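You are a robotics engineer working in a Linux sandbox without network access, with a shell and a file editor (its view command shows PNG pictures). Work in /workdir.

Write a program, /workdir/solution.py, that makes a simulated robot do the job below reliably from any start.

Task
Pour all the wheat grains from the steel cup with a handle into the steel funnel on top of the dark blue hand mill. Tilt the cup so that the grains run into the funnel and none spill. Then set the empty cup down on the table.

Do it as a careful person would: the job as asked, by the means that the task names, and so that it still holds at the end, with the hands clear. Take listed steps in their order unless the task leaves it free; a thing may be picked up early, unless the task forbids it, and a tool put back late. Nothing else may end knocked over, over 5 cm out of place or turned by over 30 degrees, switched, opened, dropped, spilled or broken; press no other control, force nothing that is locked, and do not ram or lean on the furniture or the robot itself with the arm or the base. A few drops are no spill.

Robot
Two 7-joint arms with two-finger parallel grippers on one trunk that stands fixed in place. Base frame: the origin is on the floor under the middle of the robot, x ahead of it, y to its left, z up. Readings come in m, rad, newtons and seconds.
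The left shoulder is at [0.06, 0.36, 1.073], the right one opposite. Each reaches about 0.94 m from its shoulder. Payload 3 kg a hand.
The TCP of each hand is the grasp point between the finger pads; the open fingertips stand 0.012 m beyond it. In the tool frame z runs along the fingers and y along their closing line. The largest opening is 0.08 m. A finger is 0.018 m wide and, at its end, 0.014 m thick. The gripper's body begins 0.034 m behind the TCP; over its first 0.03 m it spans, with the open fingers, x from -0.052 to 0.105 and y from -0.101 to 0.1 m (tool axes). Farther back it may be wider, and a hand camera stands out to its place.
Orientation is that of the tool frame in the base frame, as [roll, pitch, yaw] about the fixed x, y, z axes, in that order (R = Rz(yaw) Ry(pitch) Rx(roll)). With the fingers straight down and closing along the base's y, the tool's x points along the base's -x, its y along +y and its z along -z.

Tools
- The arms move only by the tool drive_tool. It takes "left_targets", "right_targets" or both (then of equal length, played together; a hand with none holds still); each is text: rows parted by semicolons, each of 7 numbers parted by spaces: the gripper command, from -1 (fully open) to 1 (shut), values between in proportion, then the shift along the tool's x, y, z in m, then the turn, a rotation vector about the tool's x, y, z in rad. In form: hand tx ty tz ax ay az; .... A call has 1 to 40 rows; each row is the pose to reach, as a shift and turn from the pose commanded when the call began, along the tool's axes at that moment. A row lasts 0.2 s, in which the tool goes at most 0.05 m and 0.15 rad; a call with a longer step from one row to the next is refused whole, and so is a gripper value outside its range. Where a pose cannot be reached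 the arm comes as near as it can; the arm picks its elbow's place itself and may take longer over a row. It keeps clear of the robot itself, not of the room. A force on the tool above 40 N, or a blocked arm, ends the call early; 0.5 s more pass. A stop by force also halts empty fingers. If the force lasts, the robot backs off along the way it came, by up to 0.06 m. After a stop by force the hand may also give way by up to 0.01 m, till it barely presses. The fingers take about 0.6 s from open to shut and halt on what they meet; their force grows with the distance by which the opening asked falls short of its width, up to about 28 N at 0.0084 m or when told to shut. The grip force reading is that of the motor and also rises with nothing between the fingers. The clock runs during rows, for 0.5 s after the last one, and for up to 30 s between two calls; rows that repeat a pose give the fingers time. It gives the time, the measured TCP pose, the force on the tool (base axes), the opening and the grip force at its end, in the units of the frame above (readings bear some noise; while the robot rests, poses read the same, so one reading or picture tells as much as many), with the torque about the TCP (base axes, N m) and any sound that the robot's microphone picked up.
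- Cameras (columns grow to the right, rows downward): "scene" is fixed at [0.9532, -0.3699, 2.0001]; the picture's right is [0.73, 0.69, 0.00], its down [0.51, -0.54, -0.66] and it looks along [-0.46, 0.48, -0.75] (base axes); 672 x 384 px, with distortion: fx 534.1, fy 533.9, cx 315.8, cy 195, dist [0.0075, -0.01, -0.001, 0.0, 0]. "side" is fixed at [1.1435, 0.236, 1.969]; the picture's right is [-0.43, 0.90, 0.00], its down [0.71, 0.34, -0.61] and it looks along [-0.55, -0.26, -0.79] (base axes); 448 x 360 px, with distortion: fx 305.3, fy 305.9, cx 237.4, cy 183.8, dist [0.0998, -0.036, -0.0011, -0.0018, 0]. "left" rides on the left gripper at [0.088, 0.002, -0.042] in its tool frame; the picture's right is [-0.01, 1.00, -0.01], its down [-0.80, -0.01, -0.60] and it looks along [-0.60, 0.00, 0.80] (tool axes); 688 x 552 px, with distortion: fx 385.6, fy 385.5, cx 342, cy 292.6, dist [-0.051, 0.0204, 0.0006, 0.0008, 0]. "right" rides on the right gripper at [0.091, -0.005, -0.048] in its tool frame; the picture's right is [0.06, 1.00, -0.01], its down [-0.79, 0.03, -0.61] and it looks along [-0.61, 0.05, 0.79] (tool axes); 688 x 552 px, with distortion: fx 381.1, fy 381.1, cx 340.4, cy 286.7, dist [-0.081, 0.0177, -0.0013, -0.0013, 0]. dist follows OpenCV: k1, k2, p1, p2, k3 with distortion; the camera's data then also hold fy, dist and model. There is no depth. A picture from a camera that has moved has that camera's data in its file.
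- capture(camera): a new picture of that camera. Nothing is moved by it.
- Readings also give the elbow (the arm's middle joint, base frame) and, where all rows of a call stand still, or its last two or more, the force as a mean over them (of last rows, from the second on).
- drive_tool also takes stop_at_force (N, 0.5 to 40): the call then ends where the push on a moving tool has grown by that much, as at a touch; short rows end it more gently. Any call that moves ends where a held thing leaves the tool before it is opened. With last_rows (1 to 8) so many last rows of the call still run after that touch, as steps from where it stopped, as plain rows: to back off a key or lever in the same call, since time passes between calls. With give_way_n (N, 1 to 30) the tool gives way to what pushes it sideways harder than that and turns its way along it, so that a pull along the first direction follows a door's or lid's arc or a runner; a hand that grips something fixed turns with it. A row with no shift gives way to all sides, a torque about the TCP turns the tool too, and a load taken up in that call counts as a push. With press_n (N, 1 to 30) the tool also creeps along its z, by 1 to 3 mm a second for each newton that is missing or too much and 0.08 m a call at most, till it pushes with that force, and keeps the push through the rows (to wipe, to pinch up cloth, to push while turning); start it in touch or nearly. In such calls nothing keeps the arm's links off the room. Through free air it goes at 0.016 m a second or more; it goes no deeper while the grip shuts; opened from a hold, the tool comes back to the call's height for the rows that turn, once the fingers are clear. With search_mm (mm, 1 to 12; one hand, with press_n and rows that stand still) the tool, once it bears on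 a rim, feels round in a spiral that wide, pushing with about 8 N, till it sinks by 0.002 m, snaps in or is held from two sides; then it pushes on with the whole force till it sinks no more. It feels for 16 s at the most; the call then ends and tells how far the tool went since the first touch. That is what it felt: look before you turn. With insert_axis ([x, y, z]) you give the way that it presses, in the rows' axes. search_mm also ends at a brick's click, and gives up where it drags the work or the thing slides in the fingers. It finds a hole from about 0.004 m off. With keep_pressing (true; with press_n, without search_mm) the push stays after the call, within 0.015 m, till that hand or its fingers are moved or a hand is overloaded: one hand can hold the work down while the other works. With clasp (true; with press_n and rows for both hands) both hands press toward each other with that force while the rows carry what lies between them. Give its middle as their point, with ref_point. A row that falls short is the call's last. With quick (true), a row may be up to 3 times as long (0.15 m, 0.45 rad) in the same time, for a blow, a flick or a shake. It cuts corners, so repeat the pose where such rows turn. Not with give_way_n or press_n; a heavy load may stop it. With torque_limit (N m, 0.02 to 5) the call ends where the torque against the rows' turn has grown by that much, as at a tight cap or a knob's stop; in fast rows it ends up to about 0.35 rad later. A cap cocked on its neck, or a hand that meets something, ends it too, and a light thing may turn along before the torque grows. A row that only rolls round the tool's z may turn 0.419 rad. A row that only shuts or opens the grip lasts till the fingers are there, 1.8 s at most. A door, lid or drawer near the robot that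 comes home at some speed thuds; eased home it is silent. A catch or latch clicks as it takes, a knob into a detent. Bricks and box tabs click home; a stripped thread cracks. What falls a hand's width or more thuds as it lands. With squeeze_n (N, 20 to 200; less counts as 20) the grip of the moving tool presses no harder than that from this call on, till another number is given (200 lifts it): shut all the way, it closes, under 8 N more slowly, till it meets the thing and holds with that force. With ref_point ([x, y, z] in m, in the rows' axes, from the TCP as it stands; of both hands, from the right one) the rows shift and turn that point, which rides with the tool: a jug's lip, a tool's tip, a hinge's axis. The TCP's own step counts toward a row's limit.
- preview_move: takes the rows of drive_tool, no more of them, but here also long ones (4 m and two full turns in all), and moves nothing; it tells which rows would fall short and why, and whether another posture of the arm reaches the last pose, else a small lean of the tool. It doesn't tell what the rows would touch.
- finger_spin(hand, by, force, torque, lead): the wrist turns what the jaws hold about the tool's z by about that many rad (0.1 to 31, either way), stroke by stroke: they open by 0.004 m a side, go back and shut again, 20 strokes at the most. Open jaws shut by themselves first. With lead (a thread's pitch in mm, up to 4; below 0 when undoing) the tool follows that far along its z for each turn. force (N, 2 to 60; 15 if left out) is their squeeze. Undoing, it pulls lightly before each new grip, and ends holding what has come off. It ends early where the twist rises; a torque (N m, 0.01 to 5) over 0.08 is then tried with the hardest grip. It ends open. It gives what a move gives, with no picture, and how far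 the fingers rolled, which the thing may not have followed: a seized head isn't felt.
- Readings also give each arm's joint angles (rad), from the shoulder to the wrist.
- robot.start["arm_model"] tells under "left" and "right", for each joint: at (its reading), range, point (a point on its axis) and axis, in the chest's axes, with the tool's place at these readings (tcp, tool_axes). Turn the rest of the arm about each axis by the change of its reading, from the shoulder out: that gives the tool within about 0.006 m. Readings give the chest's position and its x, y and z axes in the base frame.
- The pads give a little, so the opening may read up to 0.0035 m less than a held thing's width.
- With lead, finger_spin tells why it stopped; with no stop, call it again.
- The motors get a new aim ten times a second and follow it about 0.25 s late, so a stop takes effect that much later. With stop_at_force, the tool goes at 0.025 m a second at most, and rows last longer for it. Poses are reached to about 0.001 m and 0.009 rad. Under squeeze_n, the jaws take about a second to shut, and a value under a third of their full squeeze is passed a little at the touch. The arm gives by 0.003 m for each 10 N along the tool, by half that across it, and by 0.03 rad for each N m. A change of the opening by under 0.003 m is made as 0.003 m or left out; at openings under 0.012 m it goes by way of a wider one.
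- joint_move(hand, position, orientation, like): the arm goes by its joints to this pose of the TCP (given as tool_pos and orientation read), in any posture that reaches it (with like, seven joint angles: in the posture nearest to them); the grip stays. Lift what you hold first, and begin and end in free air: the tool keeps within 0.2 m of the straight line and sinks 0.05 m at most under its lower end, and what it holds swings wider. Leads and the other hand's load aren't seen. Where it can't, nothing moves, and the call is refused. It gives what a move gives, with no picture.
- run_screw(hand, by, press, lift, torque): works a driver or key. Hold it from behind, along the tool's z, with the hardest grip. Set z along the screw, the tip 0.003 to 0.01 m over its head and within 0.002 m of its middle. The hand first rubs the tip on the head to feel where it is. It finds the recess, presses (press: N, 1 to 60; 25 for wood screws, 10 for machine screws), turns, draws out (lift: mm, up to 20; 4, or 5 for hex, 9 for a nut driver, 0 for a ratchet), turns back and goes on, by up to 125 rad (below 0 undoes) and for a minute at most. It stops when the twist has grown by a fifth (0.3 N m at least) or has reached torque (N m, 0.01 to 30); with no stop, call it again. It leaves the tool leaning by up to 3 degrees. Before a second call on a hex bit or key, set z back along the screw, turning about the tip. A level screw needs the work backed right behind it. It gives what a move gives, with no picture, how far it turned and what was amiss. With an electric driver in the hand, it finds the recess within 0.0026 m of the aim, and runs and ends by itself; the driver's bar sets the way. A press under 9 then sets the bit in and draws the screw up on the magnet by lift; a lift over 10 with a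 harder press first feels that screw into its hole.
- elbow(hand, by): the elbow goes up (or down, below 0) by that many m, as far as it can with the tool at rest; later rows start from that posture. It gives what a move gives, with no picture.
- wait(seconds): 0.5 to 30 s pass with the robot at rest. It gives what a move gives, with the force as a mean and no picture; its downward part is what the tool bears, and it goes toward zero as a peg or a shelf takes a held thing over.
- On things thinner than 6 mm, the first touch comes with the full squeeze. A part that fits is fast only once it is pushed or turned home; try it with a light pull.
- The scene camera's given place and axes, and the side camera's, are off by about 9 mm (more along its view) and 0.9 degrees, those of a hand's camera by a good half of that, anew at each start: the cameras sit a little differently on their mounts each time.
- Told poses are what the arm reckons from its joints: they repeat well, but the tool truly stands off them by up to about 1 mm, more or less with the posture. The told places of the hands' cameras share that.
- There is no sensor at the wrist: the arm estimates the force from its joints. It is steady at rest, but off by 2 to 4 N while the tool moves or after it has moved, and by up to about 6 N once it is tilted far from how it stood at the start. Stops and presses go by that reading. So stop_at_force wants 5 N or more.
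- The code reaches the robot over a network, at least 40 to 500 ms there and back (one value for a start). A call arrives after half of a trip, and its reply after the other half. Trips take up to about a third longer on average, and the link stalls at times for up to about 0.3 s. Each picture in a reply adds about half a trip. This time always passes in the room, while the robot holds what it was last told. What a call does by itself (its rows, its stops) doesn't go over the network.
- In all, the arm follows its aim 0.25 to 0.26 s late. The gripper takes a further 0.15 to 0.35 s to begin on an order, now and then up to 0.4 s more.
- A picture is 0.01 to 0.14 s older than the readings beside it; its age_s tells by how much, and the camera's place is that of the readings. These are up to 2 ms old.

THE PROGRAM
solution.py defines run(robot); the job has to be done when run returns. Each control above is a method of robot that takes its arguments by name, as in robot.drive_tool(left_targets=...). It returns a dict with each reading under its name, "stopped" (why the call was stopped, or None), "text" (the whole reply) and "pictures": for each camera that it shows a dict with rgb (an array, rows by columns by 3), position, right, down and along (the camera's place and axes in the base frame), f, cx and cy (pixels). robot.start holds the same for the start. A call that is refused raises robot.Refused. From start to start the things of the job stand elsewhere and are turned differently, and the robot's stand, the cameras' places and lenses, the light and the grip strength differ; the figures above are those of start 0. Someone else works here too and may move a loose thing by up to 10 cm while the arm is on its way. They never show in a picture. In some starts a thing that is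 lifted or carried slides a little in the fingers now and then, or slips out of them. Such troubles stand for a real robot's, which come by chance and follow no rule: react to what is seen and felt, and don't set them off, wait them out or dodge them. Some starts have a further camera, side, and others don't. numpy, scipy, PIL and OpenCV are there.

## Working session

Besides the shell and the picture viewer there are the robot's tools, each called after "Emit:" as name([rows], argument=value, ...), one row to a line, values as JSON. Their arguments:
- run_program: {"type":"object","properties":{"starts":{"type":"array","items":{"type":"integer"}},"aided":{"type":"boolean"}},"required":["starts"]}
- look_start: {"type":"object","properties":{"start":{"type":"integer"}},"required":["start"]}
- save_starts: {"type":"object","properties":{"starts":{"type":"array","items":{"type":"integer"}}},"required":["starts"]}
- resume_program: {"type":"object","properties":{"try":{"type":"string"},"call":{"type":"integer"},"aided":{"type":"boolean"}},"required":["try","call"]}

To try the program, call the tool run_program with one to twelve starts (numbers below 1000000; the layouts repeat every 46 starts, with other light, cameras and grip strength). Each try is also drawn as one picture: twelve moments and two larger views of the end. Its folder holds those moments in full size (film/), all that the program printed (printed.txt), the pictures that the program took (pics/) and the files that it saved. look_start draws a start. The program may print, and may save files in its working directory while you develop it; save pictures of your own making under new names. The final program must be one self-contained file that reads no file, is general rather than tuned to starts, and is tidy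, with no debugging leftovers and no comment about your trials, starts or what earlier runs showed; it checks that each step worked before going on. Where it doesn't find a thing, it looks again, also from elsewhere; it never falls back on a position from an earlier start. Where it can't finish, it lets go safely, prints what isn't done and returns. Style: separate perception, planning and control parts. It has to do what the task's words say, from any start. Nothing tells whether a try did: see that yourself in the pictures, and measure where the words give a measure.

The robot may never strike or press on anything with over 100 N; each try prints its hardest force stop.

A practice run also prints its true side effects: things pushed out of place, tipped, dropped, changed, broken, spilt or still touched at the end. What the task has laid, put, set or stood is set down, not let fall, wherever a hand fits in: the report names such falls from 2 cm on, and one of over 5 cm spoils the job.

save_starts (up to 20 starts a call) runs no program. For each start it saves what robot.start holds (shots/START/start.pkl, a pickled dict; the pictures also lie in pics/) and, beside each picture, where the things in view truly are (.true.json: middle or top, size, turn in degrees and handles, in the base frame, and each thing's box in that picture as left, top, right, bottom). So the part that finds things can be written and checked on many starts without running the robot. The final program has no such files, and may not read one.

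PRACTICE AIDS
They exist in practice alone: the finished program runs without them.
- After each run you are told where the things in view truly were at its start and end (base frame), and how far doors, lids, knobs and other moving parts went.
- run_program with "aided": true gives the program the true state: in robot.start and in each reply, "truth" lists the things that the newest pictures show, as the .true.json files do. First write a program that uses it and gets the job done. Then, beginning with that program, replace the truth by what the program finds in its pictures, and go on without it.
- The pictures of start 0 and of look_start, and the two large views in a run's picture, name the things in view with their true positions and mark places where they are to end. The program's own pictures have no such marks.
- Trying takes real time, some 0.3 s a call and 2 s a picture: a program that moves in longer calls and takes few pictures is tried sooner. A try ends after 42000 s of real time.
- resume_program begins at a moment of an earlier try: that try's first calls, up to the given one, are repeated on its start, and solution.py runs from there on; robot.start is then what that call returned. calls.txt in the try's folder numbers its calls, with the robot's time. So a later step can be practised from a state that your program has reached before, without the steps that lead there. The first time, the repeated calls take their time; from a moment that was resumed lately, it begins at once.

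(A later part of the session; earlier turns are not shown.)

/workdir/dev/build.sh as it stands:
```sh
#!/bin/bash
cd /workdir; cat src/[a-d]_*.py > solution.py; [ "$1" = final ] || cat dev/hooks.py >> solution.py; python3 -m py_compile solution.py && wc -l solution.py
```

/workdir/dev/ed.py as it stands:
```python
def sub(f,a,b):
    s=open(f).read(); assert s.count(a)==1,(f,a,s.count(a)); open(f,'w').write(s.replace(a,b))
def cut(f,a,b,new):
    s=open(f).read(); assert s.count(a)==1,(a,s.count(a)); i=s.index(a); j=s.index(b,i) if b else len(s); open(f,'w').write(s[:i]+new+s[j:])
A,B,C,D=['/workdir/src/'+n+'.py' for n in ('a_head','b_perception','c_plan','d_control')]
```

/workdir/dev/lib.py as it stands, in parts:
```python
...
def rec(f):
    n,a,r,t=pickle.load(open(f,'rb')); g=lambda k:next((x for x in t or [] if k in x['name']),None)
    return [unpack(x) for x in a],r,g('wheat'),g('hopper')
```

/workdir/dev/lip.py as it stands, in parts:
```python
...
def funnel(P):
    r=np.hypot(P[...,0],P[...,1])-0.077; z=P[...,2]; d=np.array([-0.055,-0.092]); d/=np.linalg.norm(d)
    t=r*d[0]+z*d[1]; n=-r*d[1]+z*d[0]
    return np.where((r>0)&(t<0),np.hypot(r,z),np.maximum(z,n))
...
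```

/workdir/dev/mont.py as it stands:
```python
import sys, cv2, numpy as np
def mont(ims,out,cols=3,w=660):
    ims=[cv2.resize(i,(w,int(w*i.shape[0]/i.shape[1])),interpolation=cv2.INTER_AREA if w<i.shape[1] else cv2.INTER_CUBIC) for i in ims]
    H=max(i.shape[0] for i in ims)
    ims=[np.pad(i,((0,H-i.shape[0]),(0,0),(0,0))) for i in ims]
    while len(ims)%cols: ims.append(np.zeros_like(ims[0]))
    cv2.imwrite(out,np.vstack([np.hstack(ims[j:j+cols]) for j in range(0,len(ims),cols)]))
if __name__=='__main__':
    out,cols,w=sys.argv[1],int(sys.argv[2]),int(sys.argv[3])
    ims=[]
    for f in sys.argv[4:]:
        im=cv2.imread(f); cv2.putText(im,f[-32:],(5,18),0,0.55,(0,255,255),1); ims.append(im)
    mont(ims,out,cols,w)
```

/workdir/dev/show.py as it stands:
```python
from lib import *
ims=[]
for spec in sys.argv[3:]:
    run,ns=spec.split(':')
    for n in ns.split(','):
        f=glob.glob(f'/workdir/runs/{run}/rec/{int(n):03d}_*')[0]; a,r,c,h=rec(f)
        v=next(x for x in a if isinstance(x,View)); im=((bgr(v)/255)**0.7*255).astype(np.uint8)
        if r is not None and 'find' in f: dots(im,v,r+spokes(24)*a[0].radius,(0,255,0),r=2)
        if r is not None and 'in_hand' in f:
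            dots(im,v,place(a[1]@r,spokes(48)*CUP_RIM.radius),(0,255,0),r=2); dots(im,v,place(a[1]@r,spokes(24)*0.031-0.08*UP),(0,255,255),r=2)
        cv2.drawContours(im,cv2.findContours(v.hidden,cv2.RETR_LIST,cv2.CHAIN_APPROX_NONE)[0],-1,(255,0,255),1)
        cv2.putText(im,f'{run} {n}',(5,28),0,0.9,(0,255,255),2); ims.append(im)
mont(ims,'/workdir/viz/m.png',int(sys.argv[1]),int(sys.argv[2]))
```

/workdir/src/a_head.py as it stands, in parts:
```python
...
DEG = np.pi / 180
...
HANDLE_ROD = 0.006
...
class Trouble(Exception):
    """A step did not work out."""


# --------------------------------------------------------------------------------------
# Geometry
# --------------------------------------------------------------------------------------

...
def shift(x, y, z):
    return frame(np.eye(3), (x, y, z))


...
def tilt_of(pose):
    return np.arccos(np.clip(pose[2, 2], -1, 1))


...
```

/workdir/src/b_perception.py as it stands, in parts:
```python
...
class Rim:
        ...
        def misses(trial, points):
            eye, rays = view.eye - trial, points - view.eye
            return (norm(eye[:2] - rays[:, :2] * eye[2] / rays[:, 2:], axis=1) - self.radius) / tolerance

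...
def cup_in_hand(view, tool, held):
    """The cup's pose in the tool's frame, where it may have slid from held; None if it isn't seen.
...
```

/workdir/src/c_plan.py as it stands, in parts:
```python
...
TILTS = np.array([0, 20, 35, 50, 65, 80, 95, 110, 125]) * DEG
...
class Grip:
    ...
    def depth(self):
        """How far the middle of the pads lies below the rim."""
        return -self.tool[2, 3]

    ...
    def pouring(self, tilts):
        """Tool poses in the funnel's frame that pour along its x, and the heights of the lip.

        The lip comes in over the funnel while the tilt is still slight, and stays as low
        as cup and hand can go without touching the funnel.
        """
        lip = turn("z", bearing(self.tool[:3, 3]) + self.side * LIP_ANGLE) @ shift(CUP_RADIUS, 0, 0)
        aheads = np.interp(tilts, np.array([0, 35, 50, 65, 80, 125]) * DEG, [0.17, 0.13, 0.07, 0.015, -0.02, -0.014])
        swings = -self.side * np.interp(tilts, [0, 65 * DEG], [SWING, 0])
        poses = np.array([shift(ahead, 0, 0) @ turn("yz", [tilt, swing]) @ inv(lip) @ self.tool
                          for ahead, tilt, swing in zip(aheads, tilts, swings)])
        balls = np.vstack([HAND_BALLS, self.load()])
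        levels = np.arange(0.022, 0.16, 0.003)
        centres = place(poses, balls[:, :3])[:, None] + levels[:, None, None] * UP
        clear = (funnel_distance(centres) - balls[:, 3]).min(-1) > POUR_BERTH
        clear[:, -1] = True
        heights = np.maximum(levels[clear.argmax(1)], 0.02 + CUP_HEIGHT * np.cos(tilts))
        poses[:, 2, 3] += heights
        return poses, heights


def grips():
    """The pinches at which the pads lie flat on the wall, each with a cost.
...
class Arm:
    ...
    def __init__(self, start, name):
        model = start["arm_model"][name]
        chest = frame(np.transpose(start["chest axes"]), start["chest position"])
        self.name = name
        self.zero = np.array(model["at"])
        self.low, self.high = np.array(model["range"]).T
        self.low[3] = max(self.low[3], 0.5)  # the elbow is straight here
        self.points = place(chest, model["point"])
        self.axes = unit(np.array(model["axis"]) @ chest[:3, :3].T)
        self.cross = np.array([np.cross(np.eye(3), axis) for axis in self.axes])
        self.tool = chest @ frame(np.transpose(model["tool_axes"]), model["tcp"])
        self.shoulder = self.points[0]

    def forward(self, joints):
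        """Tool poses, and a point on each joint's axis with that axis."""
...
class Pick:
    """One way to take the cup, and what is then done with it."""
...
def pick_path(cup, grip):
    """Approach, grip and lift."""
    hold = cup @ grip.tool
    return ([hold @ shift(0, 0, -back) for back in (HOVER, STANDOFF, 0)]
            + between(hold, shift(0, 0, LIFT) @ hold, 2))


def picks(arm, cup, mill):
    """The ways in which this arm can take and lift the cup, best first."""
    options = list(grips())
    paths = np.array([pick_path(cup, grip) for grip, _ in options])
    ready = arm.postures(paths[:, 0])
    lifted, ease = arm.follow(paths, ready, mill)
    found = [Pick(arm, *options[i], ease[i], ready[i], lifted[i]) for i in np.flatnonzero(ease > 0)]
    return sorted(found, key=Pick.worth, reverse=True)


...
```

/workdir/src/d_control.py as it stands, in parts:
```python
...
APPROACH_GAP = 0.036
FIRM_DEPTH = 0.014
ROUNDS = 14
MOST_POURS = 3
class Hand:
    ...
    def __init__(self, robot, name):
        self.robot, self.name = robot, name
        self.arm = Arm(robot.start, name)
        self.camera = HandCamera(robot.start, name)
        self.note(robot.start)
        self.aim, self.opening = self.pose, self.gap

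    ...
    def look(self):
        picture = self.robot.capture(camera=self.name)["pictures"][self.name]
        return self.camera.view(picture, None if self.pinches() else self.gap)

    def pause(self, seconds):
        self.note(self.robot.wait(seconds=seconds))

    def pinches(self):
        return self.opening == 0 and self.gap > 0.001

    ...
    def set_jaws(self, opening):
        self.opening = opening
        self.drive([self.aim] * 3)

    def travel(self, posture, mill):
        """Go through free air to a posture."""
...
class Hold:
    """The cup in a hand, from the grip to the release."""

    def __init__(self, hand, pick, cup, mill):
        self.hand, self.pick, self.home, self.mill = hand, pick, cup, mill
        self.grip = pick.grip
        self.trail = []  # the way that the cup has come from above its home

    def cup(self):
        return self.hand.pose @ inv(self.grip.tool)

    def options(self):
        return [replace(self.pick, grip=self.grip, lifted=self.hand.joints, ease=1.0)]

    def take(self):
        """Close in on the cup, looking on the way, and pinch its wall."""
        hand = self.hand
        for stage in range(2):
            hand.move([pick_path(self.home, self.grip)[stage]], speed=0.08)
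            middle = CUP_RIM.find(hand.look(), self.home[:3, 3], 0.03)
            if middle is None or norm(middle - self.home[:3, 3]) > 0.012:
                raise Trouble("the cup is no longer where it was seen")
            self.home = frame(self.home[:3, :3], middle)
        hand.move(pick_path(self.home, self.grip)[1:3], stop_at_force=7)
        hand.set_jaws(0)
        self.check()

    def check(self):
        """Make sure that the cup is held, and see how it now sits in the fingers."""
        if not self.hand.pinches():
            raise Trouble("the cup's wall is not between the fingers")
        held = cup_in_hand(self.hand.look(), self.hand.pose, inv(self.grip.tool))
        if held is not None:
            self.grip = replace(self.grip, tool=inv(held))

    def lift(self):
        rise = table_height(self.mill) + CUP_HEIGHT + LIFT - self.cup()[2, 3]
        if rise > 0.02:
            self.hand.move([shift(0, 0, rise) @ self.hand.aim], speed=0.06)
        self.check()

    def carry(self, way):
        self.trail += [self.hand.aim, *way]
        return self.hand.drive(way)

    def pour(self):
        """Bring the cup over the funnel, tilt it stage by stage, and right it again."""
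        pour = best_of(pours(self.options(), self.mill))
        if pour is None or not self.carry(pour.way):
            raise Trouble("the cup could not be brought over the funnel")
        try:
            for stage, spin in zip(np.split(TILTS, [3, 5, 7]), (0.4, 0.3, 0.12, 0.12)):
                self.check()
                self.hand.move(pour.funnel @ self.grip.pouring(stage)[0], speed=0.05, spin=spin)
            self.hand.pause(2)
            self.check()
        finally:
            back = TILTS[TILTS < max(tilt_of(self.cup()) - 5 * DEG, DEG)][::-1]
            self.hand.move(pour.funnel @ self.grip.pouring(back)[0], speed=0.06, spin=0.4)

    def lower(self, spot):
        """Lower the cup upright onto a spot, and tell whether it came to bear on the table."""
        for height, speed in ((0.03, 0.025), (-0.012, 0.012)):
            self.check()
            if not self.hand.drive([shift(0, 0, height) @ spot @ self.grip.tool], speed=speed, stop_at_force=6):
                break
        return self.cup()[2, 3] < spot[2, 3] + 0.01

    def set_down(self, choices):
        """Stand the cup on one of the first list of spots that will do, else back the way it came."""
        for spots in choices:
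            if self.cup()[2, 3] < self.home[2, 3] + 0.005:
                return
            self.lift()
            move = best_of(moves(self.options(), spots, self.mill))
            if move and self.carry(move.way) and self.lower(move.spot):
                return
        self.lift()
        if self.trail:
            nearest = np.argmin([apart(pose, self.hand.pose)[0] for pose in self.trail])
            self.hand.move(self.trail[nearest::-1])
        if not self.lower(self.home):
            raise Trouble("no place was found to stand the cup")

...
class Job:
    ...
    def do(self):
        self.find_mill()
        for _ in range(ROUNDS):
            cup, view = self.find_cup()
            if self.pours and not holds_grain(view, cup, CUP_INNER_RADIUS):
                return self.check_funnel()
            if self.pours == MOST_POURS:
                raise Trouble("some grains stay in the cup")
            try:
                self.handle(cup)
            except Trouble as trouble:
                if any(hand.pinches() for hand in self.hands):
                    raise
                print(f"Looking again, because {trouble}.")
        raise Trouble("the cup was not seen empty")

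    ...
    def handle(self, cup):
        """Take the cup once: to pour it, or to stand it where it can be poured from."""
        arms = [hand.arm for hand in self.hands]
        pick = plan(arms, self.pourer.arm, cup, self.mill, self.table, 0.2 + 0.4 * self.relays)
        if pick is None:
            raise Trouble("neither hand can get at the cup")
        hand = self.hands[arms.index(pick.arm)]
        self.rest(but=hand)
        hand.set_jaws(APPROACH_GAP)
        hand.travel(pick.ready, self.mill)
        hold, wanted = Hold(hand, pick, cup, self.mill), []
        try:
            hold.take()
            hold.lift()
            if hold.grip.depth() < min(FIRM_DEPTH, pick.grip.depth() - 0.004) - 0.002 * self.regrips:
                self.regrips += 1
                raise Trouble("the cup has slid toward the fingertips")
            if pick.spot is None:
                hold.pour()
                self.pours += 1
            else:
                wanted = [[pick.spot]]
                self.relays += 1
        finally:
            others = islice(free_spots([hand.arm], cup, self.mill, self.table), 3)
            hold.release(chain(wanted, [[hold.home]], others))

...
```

```bash
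cd /workdir/dev && cat > /tmp/e.py <<'EOF'
from ed import *
sub(A,'''    """A step did not work out."""
''','''    """A step did not work out."""


class LooseGrip(Trouble):
    """The cup has to be gripped anew."""
''')
sub(D,'FIRM_DEPTH = 0.014\n','')
sub(D,'''    def __init__(self, hand, pick, cup, mill):
        self.hand, self.pick, self.home, self.mill = hand, pick, cup, mill
        self.grip = pick.grip
''','''    def __init__(self, hand, pick, cup, mill, regrips):
        self.hand, self.pick, self.home, self.mill, self.regrips = hand, pick, cup, mill, regrips
        self.grip = pick.grip
''')
cut(D,'        hand.set_jaws(0)\n','    def lift(self)','''        hand.set_jaws(0)
        if hand.gap > 1.5 * HANDLE_ROD:
            raise Trouble("the fingers closed on something thicker than the cup's wall")
        self.check_firm()

    def check(self):
        """Make sure that the cup is held, and see how it now sits. Tells whether it was seen."""
        if not self.hand.pinches():
            raise Trouble("the cup's wall is not between the fingers")
        held = cup_in_hand(self.hand.look(), self.hand.pose, inv(self.grip.tool))
        if held is not None:
            self.grip = replace(self.grip, tool=inv(held))
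        return held is not None

    def check_firm(self):
        """Make sure that the cup sits deep in the fingers. Each new grip is judged more mildly."""
        if not self.check() and self.regrips < 2:
            raise LooseGrip("the cup is not seen where the fingers should hold it")
        if self.pick.grip.depth() - self.grip.depth() > 0.006 + 0.002 * self.regrips:
            raise LooseGrip("the cup has slid toward the fingertips")

''')
sub(D,'''            self.hand.move([shift(0, 0, rise) @ self.hand.aim], speed=0.06)
        self.check()
''','''            self.hand.move([shift(0, 0, rise) @ self.hand.aim], speed=0.06)
''')
sub(D,'''            for stage, spin in zip(np.split(TILTS, [3, 5, 7]), (0.4, 0.3, 0.12, 0.12)):
                self.check()
                self.hand.move(pour.funnel @ self.grip.pouring(stage)[0], speed=0.05, spin=spin)
            self.hand.pause(2)
            self.check()
        finally:
            back = TILTS[TILTS < max(tilt_of(self.cup()) - 5 * DEG, DEG)][::-1]
            self.hand.move(pour.funnel @ self.grip.pouring(back)[0], speed=0.06, spin=0.4)
''','''            for stage in (TILTS[:3], TILTS[3:5]):
                self.check_firm()
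                self.tilt(pour.funnel, stage, 0.35)
            for stage in (TILTS[5:7], TILTS[7:]):
                self.check()
                self.tilt(pour.funnel, stage, 0.12)
            self.hand.pause(2)
            self.check()
        finally:
            self.tilt(pour.funnel, TILTS[TILTS < max(tilt_of(self.cup()) - 5 * DEG, DEG)][::-1], 0.4)

    def tilt(self, funnel, tilts, spin):
        self.hand.move(funnel @ self.grip.pouring(tilts)[0], speed=0.055, spin=spin)
''')
sub(D,'''                break
        return self.cup()[2, 3] < spot[2, 3] + 0.01
''','''                break
        self.check()
        return self.cup()[2, 3] < spot[2, 3] + 0.01
''')
sub(D,'''                return
            self.lift()
            move = best_of''','''                return
            self.lift()
            self.check()
            move = best_of''')
cut(D,'        hand.travel(pick.ready, self.mill)\n','            if pick.spot is None:','''        hold, wanted = Hold(hand, pick, cup, self.mill, self.regrips), []
        try:
            hold.take()
            hold.lift()
            hold.check_firm()
''')
sub(D,'''                print(f"Looking again, because {trouble}.")
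''','''                self.regrips += isinstance(trouble, LooseGrip)
                print(f"Looking again, because {trouble}.")
''')
sub(D,'''        hand = self.hand
        for stage in range(2):
''','''        hand = self.hand
        hand.arm.misses.append((self.home @ self.grip.tool)[:3, 3])
        hand.travel(self.pick.ready, self.mill)
        for stage in range(2):
''')
sub(D,'''thicker than the cup's wall")
''','''thicker than the cup's wall")
        hand.arm.misses.pop()
''')
sub(D,'''        if hand.gap > 1.5 * HANDLE_ROD:
            raise Trouble("the fingers closed on something thicker than the cup's wall")''','''        if not hand.pinches() or hand.gap > 1.5 * HANDLE_ROD:
            raise Trouble("the fingers did not close on the cup's wall")''')
sub(D,'''raise Trouble("the cup's wall is not between the fingers")''','''raise Trouble("the cup has slipped out of the fingers")''')
sub(C,'''        self.shoulder = self.points[0]
''','''        self.shoulder = self.points[0]
        self.misses = []  # points at which this arm failed to take the cup
''')
sub(C,'''    options = list(grips())
    paths = np.array([pick_path(cup, grip) for grip, _ in options])
''','''    options, costs = zip(*grips())
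    paths = np.array([pick_path(cup, grip) for grip in options])
    costs = np.add(costs, sum(0.4 * (norm(paths[:, 2, :3, 3] - miss, axis=1) < 0.03) for miss in arm.misses))
''')
sub(C,'Pick(arm, *options[i], ease[i]','Pick(arm, options[i], costs[i], ease[i]')
sub(C,'''        The lip comes in over the funnel while the tilt is still slight, and stays as low
        as cup and hand can go without touching the funnel.''','''        The lip comes in over the funnel well before the grains reach it, and stays as low
        as cup and hand can go without touching the funnel.''')
EOF
./py /tmp/e.py && ./build.sh && sed -n '/^class Hold/,/^class Job/p' ../src/d_control.py
```

```text
1124 solution.py
class Hold:
    """The cup in a hand, from the grip to the release."""

    def __init__(self, hand, pick, cup, mill, regrips):
        self.hand, self.pick, self.home, self.mill, self.regrips = hand, pick, cup, mill, regrips
        self.grip = pick.grip
        self.trail = []  # the way that the cup has come from above its home

    def cup(self):
        return self.hand.pose @ inv(self.grip.tool)

    def options(self):
        return [replace(self.pick, grip=self.grip, lifted=self.hand.joints, ease=1.0)]

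    def take(self):
        """Close in on the cup, looking on the way, and pinch its wall."""
        hand = self.hand
        hand.arm.misses.append((self.home @ self.grip.tool)[:3, 3])
        hand.travel(self.pick.ready, self.mill)
        for stage in range(2):
            hand.move([pick_path(self.home, self.grip)[stage]], speed=0.08)
            middle = CUP_RIM.find(hand.look(), self.home[:3, 3], 0.03)
            if middle is None or norm(middle - self.home[:3, 3]) > 0.012:
                raise Trouble("the cup is no longer where it was seen")
            self.home = frame(self.home[:3, :3], middle)
        hand.move(pick_path(self.home, self.grip)[1:3], stop_at_force=7)
        hand.set_jaws(0)
        if not hand.pinches() or hand.gap > 1.5 * HANDLE_ROD:
            raise Trouble("the fingers did not close on the cup's wall")
        hand.arm.misses.pop()
        self.check_firm()

    def check(self):
        """Make sure that the cup is held, and see how it now sits. Tells whether it was seen."""
        if not self.hand.pinches():
            raise Trouble("the cup has slipped out of the fingers")
        held = cup_in_hand(self.hand.look(), self.hand.pose, inv(self.grip.tool))
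        if held is not None:
            self.grip = replace(self.grip, tool=inv(held))
        return held is not None

    def check_firm(self):
        """Make sure that the cup sits deep in the fingers. Each new grip is judged more mildly."""
        if not self.check() and self.regrips < 2:
            raise LooseGrip("the cup is not seen where the fingers should hold it")
        if self.pick.grip.depth() - self.grip.depth() > 0.006 + 0.002 * self.regrips:
            raise LooseGrip("the cup has slid toward the fingertips")

    def lift(self):
        rise = table_height(self.mill) + CUP_HEIGHT + LIFT - self.cup()[2, 3]
        if rise > 0.02:
            self.hand.move([shift(0, 0, rise) @ self.hand.aim], speed=0.06)

    def carry(self, way):
        self.trail += [self.hand.aim, *way]
        return self.hand.drive(way)

    def pour(self):
        """Bring the cup over the funnel, tilt it stage by stage, and right it again."""
        pour = best_of(pours(self.options(), self.mill))
        if pour is None or not self.carry(pour.way):
            raise Trouble("the cup could not be brought over the funnel")
        try:
            for stage in (TILTS[:3], TILTS[3:5]):
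                self.check_firm()
                self.tilt(pour.funnel, stage, 0.35)
            for stage in (TILTS[5:7], TILTS[7:]):
                self.check()
                self.tilt(pour.funnel, stage, 0.12)
            self.hand.pause(2)
            self.check()
        finally:
            self.tilt(pour.funnel, TILTS[TILTS < max(tilt_of(self.cup()) - 5 * DEG, DEG)][::-1], 0.4)

    def tilt(self, funnel, tilts, spin):
        self.hand.move(funnel @ self.grip.pouring(tilts)[0], speed=0.055, spin=spin)

    def lower(self, spot):
        """Lower the cup upright onto a spot, and tell whether it came to bear on the table."""
        for height, speed in ((0.03, 0.025), (-0.012, 0.012)):
            self.check()
            if not self.hand.drive([shift(0, 0, height) @ spot @ self.grip.tool], speed=speed, stop_at_force=6):
                break
        self.check()
        return self.cup()[2, 3] < spot[2, 3] + 0.01

    def set_down(self, choices):
        """Stand the cup on one of the first list of spots that will do, else back the way it came."""
        for spots in choices:
            if self.cup()[2, 3] < self.home[2, 3] + 0.005:
                return
            self.lift()
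            self.check()
            move = best_of(moves(self.options(), spots, self.mill))
            if move and self.carry(move.way) and self.lower(move.spot):
                return
        self.lift()
        if self.trail:
            nearest = np.argmin([apart(pose, self.hand.pose)[0] for pose in self.trail])
            self.hand.move(self.trail[nearest::-1])
        if not self.lower(self.home):
            raise Trouble("no place was found to stand the cup")

    def release(self, choices):
        """Set the cup down if it is held, then open and back away along the fingers."""
        hand = self.hand
        try:
            if hand.pinches():
                self.set_down(choices)
        except Trouble:
            if hand.pinches():
                raise
        hand.set_jaws(APPROACH_GAP)
        start = hand.aim
        if start[2, 3] < self.home[2, 3] + LIFT:
            hand.drive([start @ shift(0, 0, -0.05)], speed=0.04)
            hand.drive([start @ shift(0, 0, -HOVER)])


class Job:
```

```bash
cd /workdir/dev && cat > /tmp/e.py <<'EOF'
from ed import *
sub(D,'''        hand.arm.misses.append((self.home @ self.grip.tool)[:3, 3])
        hand.travel(self.pick.ready, self.mill)
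''','')
sub(D,'''        hand.arm.misses.pop()
        self.check_firm()
''','')
sub(D,'''        hold, wanted = Hold(hand, pick, cup, self.mill, self.regrips), []
        try:
            hold.take()
''','''        hand.arm.misses.append((cup @ pick.grip.tool)[:3, 3])  # a miss, until the cup is in the fingers
        hand.travel(pick.ready, self.mill)
        hold, wanted = Hold(hand, pick, cup, self.mill, self.regrips), []
        try:
            hold.take()
            hand.arm.misses.pop()
            hold.check_firm()
''')
EOF
./py /tmp/e.py && ./build.sh
```

```text
1124 solution.py
```

Emit:
run_program(starts=[14,17,18,19,21,23,25,26,27,28,30,32], aided=true)

```text
start 14: the program ran to its end; ended at 231 s after 116 calls; force stops 0; side effects: none; picture: runs/016_start14/film.png
truly, at the start (base frame, m): cup of wheat middle [0.519, 0.458, 0.893], turned 130.0 degrees; grain mill's hopper middle [0.673, -0.18, 1.168], turned -4.0 degrees
truly, at the end (base frame, m): cup of wheat middle [0.425, 0.264, 0.893], turned 90.0 degrees; grain mill's hopper middle [0.673, -0.18, 1.168], turned -4.0 degrees
truly, parts that move: grain mill crank turns from 0 (shut) to 360 (open) degrees: 0 at the start, 0 to 0 on the way, 0 at the end; burr screw turns from 0 (shut) to 90 (open) degrees: 0 at the start, 0 to 0 on the way, 0 at the end; kitchen scale tare button slides from 0 (shut) to 2 (open) mm: -0 at the start, -0 to -0 on the way, -0 at the end; table right north drawer slides from 0 (shut) to 288 (open) mm: 0 at the start, 0 to 0 on the way, 0 at the end; grain mill crank grip turns from 0 (shut) to 360 (open) degrees: 0 at the start, 0 to 0 on the way, 0 at the end
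Looking again, because the cup has slid toward the fingertips.
The wheat is in the funnel and the empty cup stands on the table.

start 17: the program ran to its end; ended at 250 s after 119 calls; force stops 0; side effects: none; picture: runs/016_start17/film.png
truly, at the start (base frame, m): cup of wheat middle [0.818, -0.056, 0.905], turned -65.0 degrees; grain mill's hopper middle [0.637, -0.264, 1.18], turned -6.0 degrees
truly, at the end (base frame, m): cup of wheat middle [0.436, 0.248, 0.905], turned 90.0 degrees; grain mill's hopper middle [0.637, -0.264, 1.18], turned -6.0 degrees
truly, parts that move: grain mill crank turns from 0 (shut) to 360 (open) degrees: 0 at the start, 0 to 0 on the way, 0 at the end; burr screw turns from 0 (shut) to 90 (open) degrees: 0 at the start, 0 to 0 on the way, 0 at the end; grain mill crank grip turns from 0 (shut) to 360 (open) degrees: 0 at the start, 0 to 0 on the way, 0 at the end; kitchen scale tare button slides from 0 (shut) to 2 (open) mm: -0 at the start, -0 to -0 on the way, -0 at the end
Looking again, because the cup has slid toward the fingertips.
The wheat is in the funnel and the empty cup stands on the table.

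start 18: the program ran to its end; ended at 283 s after 126 calls; force stops 0; side effects: none; picture: runs/016_start18/film.png
truly, at the start (base frame, m): cup of wheat middle [0.728, 0.267, 0.894], turned 126.0 degrees; grain mill's hopper middle [0.693, -0.184, 1.169], turned -2.0 degrees
truly, at the end (base frame, m): cup of wheat middle [0.412, 0.017, 0.894], turned 121.0 degrees; grain mill's hopper middle [0.693, -0.184, 1.169], turned -2.0 degrees
truly, parts that move: grain mill crank turns from 0 (shut) to 360 (open) degrees: 0 at the start, 0 to 0 on the way, 0 at the end; burr screw turns from 0 (shut) to 90 (open) degrees: 0 at the start, 0 to 0 on the way, 0 at the end; kitchen scale tare button slides from 0 (shut) to 2 (open) mm: -0 at the start, -0 to -0 on the way, -0 at the end; grain mill crank grip turns from 0 (shut) to 360 (open) degrees: 0 at the start, 0 to 0 on the way, 0 at the end
Looking again, because the cup is not seen where the fingers should hold it.
Looking again, because the cup is not seen where the fingers should hold it.
The wheat is in the funnel and the empty cup stands on the table.

start 19: the program ran to its end; ended at 245 s after 147 calls; force stops 0; side effects: none; picture: runs/016_start19/film.png
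truly, at the start (base frame, m): cup of wheat middle [0.606, 0.301, 0.902], turned 153.0 degrees; grain mill's hopper middle [0.664, -0.155, 1.177], turned -4.0 degrees
truly, at the end (base frame, m): cup of wheat middle [0.467, 0.314, 0.899], turned 63.0 degrees; grain mill's hopper middle [0.664, -0.155, 1.177], turned -4.0 degrees
truly, parts that move: grain mill crank turns from 0 (shut) to 360 (open) degrees: 0 at the start, 0 to 0 on the way, 0 at the end; burr screw turns from 0 (shut) to 90 (open) degrees: 0 at the start, 0 to 0 on the way, 0 at the end; kitchen scale tare button slides from 0 (shut) to 2 (open) mm: -0 at the start, -0 to -0 on the way, -0 at the end; grain mill crank grip turns from 0 (shut) to 360 (open) degrees: 0 at the start, 0 to 0 on the way, 0 at the end
Looking again, because the cup has slid toward the fingertips.
Not done: the cup was not found standing on the table. The cup has been poured.

start 21: the program ran to its end; ended at 187 s after 92 calls; force stops 0; side effects: none; picture: runs/016_start21/film.png
truly, at the start (base frame, m): cup of wheat middle [0.692, 0.379, 0.907], turned 115.0 degrees; grain mill's hopper middle [0.677, -0.178, 1.182], turned 0.0 degrees
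truly, at the end (base frame, m): cup of wheat middle [0.438, 0.322, 0.907], turned 60.0 degrees; grain mill's hopper middle [0.677, -0.178, 1.182], turned 0.0 degrees
truly, parts that move: grain mill crank turns from 0 (shut) to 360 (open) degrees: 0 at the start, 0 to 0 on the way, 0 at the end; burr screw turns from 0 (shut) to 90 (open) degrees: 0 at the start, 0 to 0 on the way, 0 at the end; kitchen scale tare button slides from 0 (shut) to 2 (open) mm: -0 at the start, -0 to -0 on the way, -0 at the end; grain mill crank grip turns from 0 (shut) to 360 (open) degrees: 0 at the start, 0 to 0 on the way, 0 at the end
The wheat is in the funnel and the empty cup stands on the table.

start 23: the program ran to its end; ended at 269 s after 149 calls; force stops 0; side effects: none; picture: runs/016_start23/film.png
truly, at the start (base frame, m): cup of wheat middle [0.748, 0.383, 0.896], turned -37.0 degrees; grain mill's hopper middle [0.711, -0.083, 1.171], turned 4.0 degrees
truly, at the end (base frame, m): cup of wheat middle [0.645, 0.156, 0.896], turned -60.0 degrees; grain mill's hopper middle [0.711, -0.083, 1.171], turned 4.0 degrees
truly, parts that move: grain mill crank turns from 0 (shut) to 360 (open) degrees: 0 at the start, 0 to 0 on the way, 0 at the end; burr screw turns from 0 (shut) to 90 (open) degrees: 0 at the start, 0 to 0 on the way, 0 at the end; kitchen scale tare button slides from 0 (shut) to 2 (open) mm: -0 at the start, -0 to -0 on the way, -0 at the end; table right north drawer slides from 0 (shut) to 288 (open) mm: 0 at the start, 0 to 0 on the way, 0 at the end; grain mill crank grip turns from 0 (shut) to 360 (open) degrees: 0 at the start, 0 to 0 on the way, 0 at the end; table left south drawer slides from 0 (shut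) to 288 (open) mm: 0 at the start, 0 to 0 on the way, 0 at the end
Looking again, because the cup is not seen where the fingers should hold it.
Looking again, because the cup is not seen where the fingers should hold it.
The wheat is in the funnel and the empty cup stands on the table.

start 25: the program ran to its end; ended at 194 s after 89 calls; force stops 0; side effects: none; picture: runs/016_start25/film.png
truly, at the start (base frame, m): cup of wheat middle [0.693, 0.483, 0.901], turned 79.0 degrees; grain mill's hopper middle [0.726, -0.086, 1.176], turned 4.0 degrees
truly, at the end (base frame, m): cup of wheat middle [0.482, -0.029, 0.901], turned -60.0 degrees; grain mill's hopper middle [0.726, -0.086, 1.176], turned 4.0 degrees
truly, parts that move: grain mill crank turns from 0 (shut) to 360 (open) degrees: 0 at the start, 0 to 0 on the way, 0 at the end; burr screw turns from 0 (shut) to 90 (open) degrees: 0 at the start, 0 to 0 on the way, 0 at the end; table right north drawer slides from 0 (shut) to 288 (open) mm: 0 at the start, 0 to 0 on the way, 0 at the end; kitchen scale tare button slides from 0 (shut) to 2 (open) mm: -0 at the start, -0 to -0 on the way, -0 at the end; grain mill crank grip turns from 0 (shut) to 360 (open) degrees: 0 at the start, 0 to 0 on the way, 0 at the end; table left south drawer slides from 0 (shut) to 288 (open) mm: 0 at the start, 0 to 0 on the way, 0 at the end
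The wheat is in the funnel and the empty cup stands on the table.

start 26: the program ran to its end; ended at 174 s after 93 calls; force stops 0; side effects: none; picture: runs/016_start26/film.png
truly, at the start (base frame, m): cup of wheat middle [0.843, 0.268, 0.906], turned 138.0 degrees; grain mill's hopper middle [0.715, -0.265, 1.182], turned -7.0 degrees
truly, at the end (base frame, m): cup of wheat middle [0.546, 0.194, 0.906], turned -60.0 degrees; grain mill's hopper middle [0.715, -0.265, 1.182], turned -7.0 degrees
truly, parts that move: grain mill crank turns from 0 (shut) to 360 (open) degrees: 0 at the start, 0 to 0 on the way, 0 at the end; burr screw turns from 0 (shut) to 90 (open) degrees: 0 at the start, 0 to 0 on the way, 0 at the end; kitchen scale tare button slides from 0 (shut) to 2 (open) mm: -0 at the start, -0 to -0 on the way, -0 at the end; grain mill crank grip turns from 0 (shut) to 360 (open) degrees: 0 at the start, 0 to 0 on the way, 0 at the end
The wheat is in the funnel and the empty cup stands on the table.

start 27: the program ran to its end; ended at 230 s after 126 calls; force stops 0; side effects: none; picture: runs/016_start27/film.png
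truly, at the start (base frame, m): cup of wheat middle [0.637, 0.286, 0.905], turned 104.0 degrees; grain mill's hopper middle [0.741, -0.16, 1.18], turned 4.0 degrees
truly, at the end (base frame, m): cup of wheat middle [0.634, 0.012, 0.905], turned -120.0 degrees; grain mill's hopper middle [0.741, -0.16, 1.18], turned 4.0 degrees
truly, parts that move: grain mill crank turns from 0 (shut) to 360 (open) degrees: 0 at the start, 0 to 0 on the way, 0 at the end; burr screw turns from 0 (shut) to 90 (open) degrees: 0 at the start, 0 to 0 on the way, 0 at the end; kitchen scale tare button slides from 0 (shut) to 2 (open) mm: -0 at the start, -0 to -0 on the way, -0 at the end; grain mill crank grip turns from 0 (shut) to 360 (open) degrees: 0 at the start, 0 to 0 on the way, 0 at the end; table right north drawer slides from 0 (shut) to 288 (open) mm: 0 at the start, 0 to 0 on the way, 0 at the end
Looking again, because the cup is not seen where the fingers should hold it.
Looking again, because the cup is not seen where the fingers should hold it.
The wheat is in the funnel and the empty cup stands on the table.

start 28: the program ran to its end; ended at 244 s after 143 calls; force stops 0; side effects: none; picture: runs/016_start28/film.png
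truly, at the start (base frame, m): cup of wheat middle [0.76, 0.307, 0.893], turned -8.0 degrees; grain mill's hopper middle [0.734, -0.096, 1.168], turned 5.0 degrees
truly, at the end (base frame, m): cup of wheat middle [0.458, 0.003, 0.893], turned -60.0 degrees; grain mill's hopper middle [0.734, -0.096, 1.168], turned 5.0 degrees
truly, parts that move: grain mill crank turns from 0 (shut) to 360 (open) degrees: 0 at the start, 0 to 0 on the way, 0 at the end; burr screw turns from 0 (shut) to 90 (open) degrees: 0 at the start, 0 to 0 on the way, 0 at the end; kitchen scale tare button slides from 0 (shut) to 2 (open) mm: -0 at the start, -0 to -0 on the way, -0 at the end; grain mill crank grip turns from 0 (shut) to 360 (open) degrees: 0 at the start, 0 to 0 on the way, 0 at the end
Looking again, because the cup is not seen where the fingers should hold it.
Looking again, because the cup is not seen where the fingers should hold it.
The wheat is in the funnel and the empty cup stands on the table.

start 30: the program ran to its end; ended at 173 s after 96 calls; force stops 0; side effects: none; picture: runs/016_start30/film.png
truly, at the start (base frame, m): cup of wheat middle [0.718, 0.317, 0.902], turned -17.0 degrees; grain mill's hopper middle [0.714, -0.101, 1.178], turned 6.0 degrees
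truly, at the end (base frame, m): cup of wheat middle [0.432, 0.0, 0.902], turned -61.0 degrees; grain mill's hopper middle [0.714, -0.101, 1.178], turned 6.0 degrees
truly, parts that move: grain mill crank turns from 0 (shut) to 360 (open) degrees: 0 at the start, 0 to 0 on the way, 0 at the end; burr screw turns from 0 (shut) to 90 (open) degrees: 0 at the start, 0 to 0 on the way, 0 at the end; kitchen scale tare button slides from 0 (shut) to 2 (open) mm: -0 at the start, -0 to -0 on the way, -0 at the end; grain mill crank grip turns from 0 (shut) to 360 (open) degrees: 0 at the start, 0 to 0 on the way, 0 at the end
The wheat is in the funnel and the empty cup stands on the table.

start 32: the program ran to its end; ended at 207 s after 96 calls; force stops 0; side effects: none; picture: runs/016_start32/film.png
truly, at the start (base frame, m): cup of wheat middle [0.819, 0.178, 0.897], turned -36.0 degrees; grain mill's hopper middle [0.675, -0.19, 1.172], turned -6.0 degrees
truly, at the end (base frame, m): cup of wheat middle [0.423, -0.02, 0.897], turned -63.0 degrees; grain mill's hopper middle [0.675, -0.19, 1.172], turned -6.0 degrees
truly, parts that move: grain mill crank turns from 0 (shut) to 360 (open) degrees: 0 at the start, 0 to 0 on the way, 0 at the end; burr screw turns from 0 (shut) to 90 (open) degrees: 0 at the start, 0 to 0 on the way, 0 at the end; kitchen scale tare button slides from 0 (shut) to 2 (open) mm: -0 at the start, -0 to -0 on the way, -0 at the end; grain mill crank grip turns from 0 (shut) to 360 (open) degrees: 0 at the start, 0 to 0 on the way, 0 at the end
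The wheat is in the funnel and the empty cup stands on the table.
```

```bash
cd /workdir; python3 dev/digest.py 016; dev/py dev/t_grain.py 016
```

```text
== 016_start14 Looking again, because the cup has slid toward the fingertips. OK  F[-1.  -1.5 -0.3]
   left ease 1.00 cost 0.36 side -1 pitch 79 ang 200 spot [0.424 0.24  0.935] :: g3.0 28 21 21 21 20 20
   left ease 1.00 cost 0.36 side -1 pitch 79 ang 200 spot [0.424 0.24  0.935] :: g3.0 28 28 27 27 27 28
   right ease 1.00 cost 0.13 side -1 pitch 79 ang 200 POUR :: g3.0 27 27 27 27 27 27 27 27 27 27 27
   min room 0.017
== 016_start17 Looking again, because the cup has slid toward the fingertips. OK  F[-1.   0.8 -1.2]
   left ease 1.00 cost 0.39 side -1 pitch 70 ang 164 spot [0.436 0.224 0.946] :: g3.1 24 g2.9 17 17 17 17 16
   left ease 1.00 cost 0.39 side -1 pitch 70 ang 164 spot [0.436 0.224 0.946] :: g2.9 23 19 19 19 18 18
   right ease 1.00 cost 0.10 side -1 pitch 79 ang 200 POUR :: g2.9 27 27 27 26 26 26 26 27 26 27 21
   min room 0.018
== 016_start18 Looking again, because the cup is not seen where the fingers should hold it. Looking again, because the cup is not seen where the fingers should hold it. OK  F[-2.7  0.6 -1.8]
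   left ease 1.00 cost 0.35 side 1 pitch 79 ang 164 spot [ 0.424 -0.004  0.934] :: g3.0 NONE#8
   left ease 1.00 cost 0.34 side 1 pitch 79 ang 164 spot [ 0.424 -0.004  0.934] :: g3.0 NONE#15
   left ease 1.00 cost 0.34 side 1 pitch 79 ang 164 spot [ 0.424 -0.004  0.934] :: g3.0 NONE#22 NONE#23 NONE#24 NONE#25 NONE#26 NONE#27
   right ease 1.00 cost 0.13 side -1 pitch 79 ang 200 POUR :: g3.0 27 27 28 27 28 28 28 28 26 27 g2.8 28
   min room 0.016
== 016_start19 Looking again, because the cup has slid toward the fingertips. Not done: the cup was not found standing on the table. The cup has been poured.  REFUSED _move it found no way there; nothing moved F[ 0.9 -0.7  1.5]
   left ease 0.94 cost 0.39 side -1 pitch 79 ang 200 spot [0.44  0.276 0.945] :: g2.9 28 28 28 28 28 28
   right ease 1.00 cost 0.14 side -1 pitch 79 ang 200 POUR :: g2.9 27 21 21 21 21 22
   right ease 1.00 cost 0.14 side -1 pitch 79 ang 200 POUR :: g2.9 29 22 22 22 23 22 22 22 22 STOP  'stopped in row 13 (right hand): the held thing left the tool; the commanded pose is now  find:NONE#43 find:NONE#44 yaw:NONE#46 find:NONE#49 find:NONE#50 find:NONE#51 find:NONE#54 find:NONE#55 find:NONE#56
   min room 0.017
== 016_start21 OK  F[-1.9 -0.6 -2. ]
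   left ease 0.97 cost 0.42 side -1 pitch 79 ang 236 spot [0.428 0.3   0.947] :: g2.9 28 28 28 28 28 28
   right ease 1.00 cost 0.13 side 1 pitch 79 ang 200 POUR :: g2.9 28 28 28 29 28 28 27 28 28 27 27
   min room 0.018
== 016_start23 Looking again, because the cup is not seen where the fingers should hold it. Looking again, because the cup is not seen where the fingers should hold it. OK  F[-0.9  0.4 -1.4]
   left ease 1.00 cost 0.28 side -1 pitch 79 ang 164 spot [0.632 0.176 0.937] :: g2.9 28 22 22 22 22 22
   right ease 1.00 cost 0.08 side -1 pitch 79 ang 200 POUR :: g2.9 NONE#20
   right ease 1.00 cost 0.08 side -1 pitch 79 ang 200 POUR :: g2.9 NONE#27
   right ease 1.00 cost 0.08 side -1 pitch 79 ang 200 POUR :: g2.9 NONE#34 NONE#35 NONE#36 NONE#37 NONE#38 NONE#39 NONE#40 NONE#41 NONE#42 NONE#43 NONE#44
   min room 0.016
== 016_start25 OK  F[-2.3  3.   0.9]
   left ease 1.00 cost 0.40 side -1 pitch 79 ang 164 spot [ 0.472 -0.008  0.944] :: g2.9 28 28 28 28 28 28
   right ease 1.00 cost 0.17 side -1 pitch 70 ang 200 POUR :: g2.9 24 24 25 24 25 25 25 23 23 23 23
   min room 0.016
== 016_start26 OK  F[ 0.9 -0.3 -1.3]
   left ease 0.93 cost 0.42 side 1 pitch 79 ang 236 spot [0.532 0.212 0.948] :: g2.9 27 28 28 28 27 28
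   right ease 0.99 cost 0.08 side -1 pitch 79 ang 200 POUR :: g2.9 28 27 28 28 28 27 27 27 27 27 27
   min room 0.016
== 016_start27 Looking again, because the cup is not seen where the fingers should hold it. Looking again, because the cup is not seen where the fingers should hold it. OK  F[-1.1 -1.9 -1.3]
   left ease 1.00 cost 0.31 side 1 pitch 79 ang 128 spot [0.644 0.032 0.946] :: g2.9 NONE#8
   left ease 1.00 cost 0.31 side 1 pitch 79 ang 128 spot [0.644 0.032 0.946] :: g2.9 NONE#15
   left ease 1.00 cost 0.31 side 1 pitch 79 ang 128 spot [0.644 0.032 0.946] :: g2.9 NONE#22 24 23 23 23 23
   right ease 1.00 cost 0.08 side -1 pitch 79 ang 200 POUR :: g2.9 27 27 27 26 26 25 25 25 24 25 25
   min room 0.018
== 016_start28 Looking again, because the cup is not seen where the fingers should hold it. Looking again, because the cup is not seen where the fingers should hold it. OK  F[ 0.  -1.1  0.2]
   left ease 1.00 cost 0.32 side 1 pitch 79 ang 164 spot [0.444 0.024 0.935] :: g2.9 NONE#8
   left ease 1.00 cost 0.32 side 1 pitch 79 ang 164 spot [0.448 0.02  0.935] :: g2.9 NONE#15
   left ease 1.00 cost 0.32 side 1 pitch 79 ang 164 spot [0.444 0.024 0.935] :: g2.9 NONE#22 NONE#23 NONE#24 NONE#25 NONE#26 NONE#27
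   right ease 0.96 cost 0.07 side -1 pitch 79 ang 200 POUR :: g2.9 28 28 28 28 28 28 28 28 29 29 29
   min room 0.016
== 016_start30 OK  F[-0.1  2.2 -2.4]
   left ease 1.00 cost 0.29 side 1 pitch 79 ang 164 spot [0.42  0.02  0.943] :: g3.0 28 29 29 29 29 29
   right ease 1.00 cost 0.07 side -1 pitch 79 ang 200 POUR :: g3.0 29 29 29 29 29 28 28 28 29 29 29
   min room 0.015
== 016_start32 OK  F[-1.2 -0.6 -1.3]
   left ease 1.00 cost 0.29 side 1 pitch 79 ang 164 spot [0.412 0.    0.938] :: g2.9 28 27 27 27 27 27
   right ease 1.00 cost 0.07 side -1 pitch 79 ang 200 POUR :: g2.9 28 28 28 28 28 28 28 28 28 28 29
   min room 0.017
funnel empty 12 holds 0
  min [0.228 0.245 0.271 0.302 0.003 0.006 0.027]
  med [0.306 0.333 0.357 0.4   0.004 0.008 0.039]
  max [0.585 0.62  0.679 0.729 0.005 0.011 0.057]
  wrong []
cup full 36 holds 35
  min [0.172 0.296 0.395 0.468 0.003 0.006 0.013]
  med [0.377 0.599 0.911 1.038 0.033 0.071 0.122]
  max [0.908 1.244 1.462 1.621 0.044 0.084 0.149]
  wrong ['016_start23:048']
cup empty 11 holds 0
  min [0.043 0.083 0.156 0.202 0.002 0.004 0.008]
  med [0.184 0.217 0.268 0.315 0.003 0.006 0.01 ]
  max [0.244 0.278 0.329 0.414 0.008 0.015 0.027]
  wrong []
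funnel full 11 holds 11
  min [0.773 0.831 0.906 0.975 0.016 0.037 0.063]
  med [0.87  0.938 1.039 1.144 0.027 0.054 0.093]
  max [1.407 1.55  1.741 1.868 0.03  0.063 0.105]
  wrong []
```

```bash
cd /workdir && grep -n -B10 -A4 "left the tool" runs/016_start19/log.txt | cut -c1-200; cd dev; ./py show.py 3 520 016_start19:40,45 016_start18:8 016_start23:20 016_start27:8 016_start28:8; ./py - <<'EOF'
from lib import *
print(rec(glob.glob('/workdir/runs/016_start19/rec/046*')[0])[2])
EOF
```

```text
98- 160.6 drive r [ 0.706 -0.141  1.331] q [ 0.22 -0.03  0.03  1.85  1.79  0.65 -2.6 ]  room 0.019 gap 0.0029 F [ 3.  1. -2.] 
99- 160.6 SEE 37 cup_in_hand tilt 95.5 true 96 err [ 1. -1. -1.] rot [0.8 0.2 0.1] pos [-32.2 -12.9 -22.4]
100- 165.9 drive r [ 0.682 -0.174  1.351] q [ 0.17 -0.08 -0.04  2.05  2.38  1.11 -3.07]  room 0.017 gap 0.0029 F [ 5. -0.  0.] 
101- 168.5 wait r [ 0.682 -0.174  1.351] q [ 0.17 -0.08 -0.04  2.05  2.38  1.11 -3.07]  room 0.018 gap 0.0029 F [ 5. -0.  0.] 
102- 168.5 SEE 38 cup_in_hand tilt 124.7 true 125 err [ 0. -1. -0.] rot [-0.3 -0.1 -0. ] pos [-32.4 -12.  -22.2]
103- 177.4 drive r [ 0.538 -0.227  1.312] q [ 0.22 -0.22  0.06  1.72 -0.01  1.54 -2.87]  room 0.098 gap 0.0029 F [3. 2. 0.] 
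104- 178.4 drive r [ 0.527 -0.236  1.308] q [ 0.23 -0.3   0.06  1.83 -0.08  1.46 -2.98]  room 0.104 gap 0.0029 F [2. 1. 0.] 
105- 178.4 SEE 39 cup_in_hand tilt 0.8 true 1 err [0. 0. 1.] rot [ 0.5 -0.4  0.1] pos [-32.1 -12.2 -22.4]
106- 187.3 drive r [0.434 0.244 1.032] q [0.73 0.56 0.32 1.41 0.02 1.18 1.21]  room 0.177 gap 0.0029 F [1. 2. 2.] 
107- 187.3 SEE 40 cup_in_hand tilt 0.3 true 0 err [-2. -0.  0.] rot [-0.1  0.4 -0. ] pos [-32.3 -12.9 -22.9]
108: 190.5 drive r [0.434 0.244 0.975] q [0.74 0.61 0.31 1.48 0.01 1.06 1.21]  room 0.121 gap 0.0 F [1. 2. 1.] {'stopped': 'stopped in row 13 (right hand): the held thing left the tool; the commanded 
109- 192.1 drive r [0.434 0.244 0.975] q [0.74 0.61 0.31 1.48 0.01 1.06 1.21]  room 0.122 gap 0.0361 F [1. 2. 1.] 
110- 194.1 drive r [0.441 0.238 1.024] q [0.72 0.56 0.31 1.43 0.02 1.16 1.2 ]  room 0.170 gap 0.0361 F [3. 2. 1.] 
111- 196.0 drive r [0.462 0.223 1.162] q [0.71 0.55 0.31 1.1  0.03 1.51 1.2 ]  room 0.177 gap 0.0361 F [2. 2. 2.] 
112- 198.1 joint r [ 0.516 -0.126  1.368] q [ 0.44 -0.03  0.07  1.33 -0.08  1.83  0.26] dq 0.05 room 0.150 gap 0.0361 F [2. 1. 1.] 
{'name': 'cup of wheat', 'centre': [0.467, 0.314, 0.899], 'size': [0.127, 0.076, 0.085], 'yaw': 63.0, 'tilt': 30, 'foot_top_z': [0.828, 0.971]}
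```

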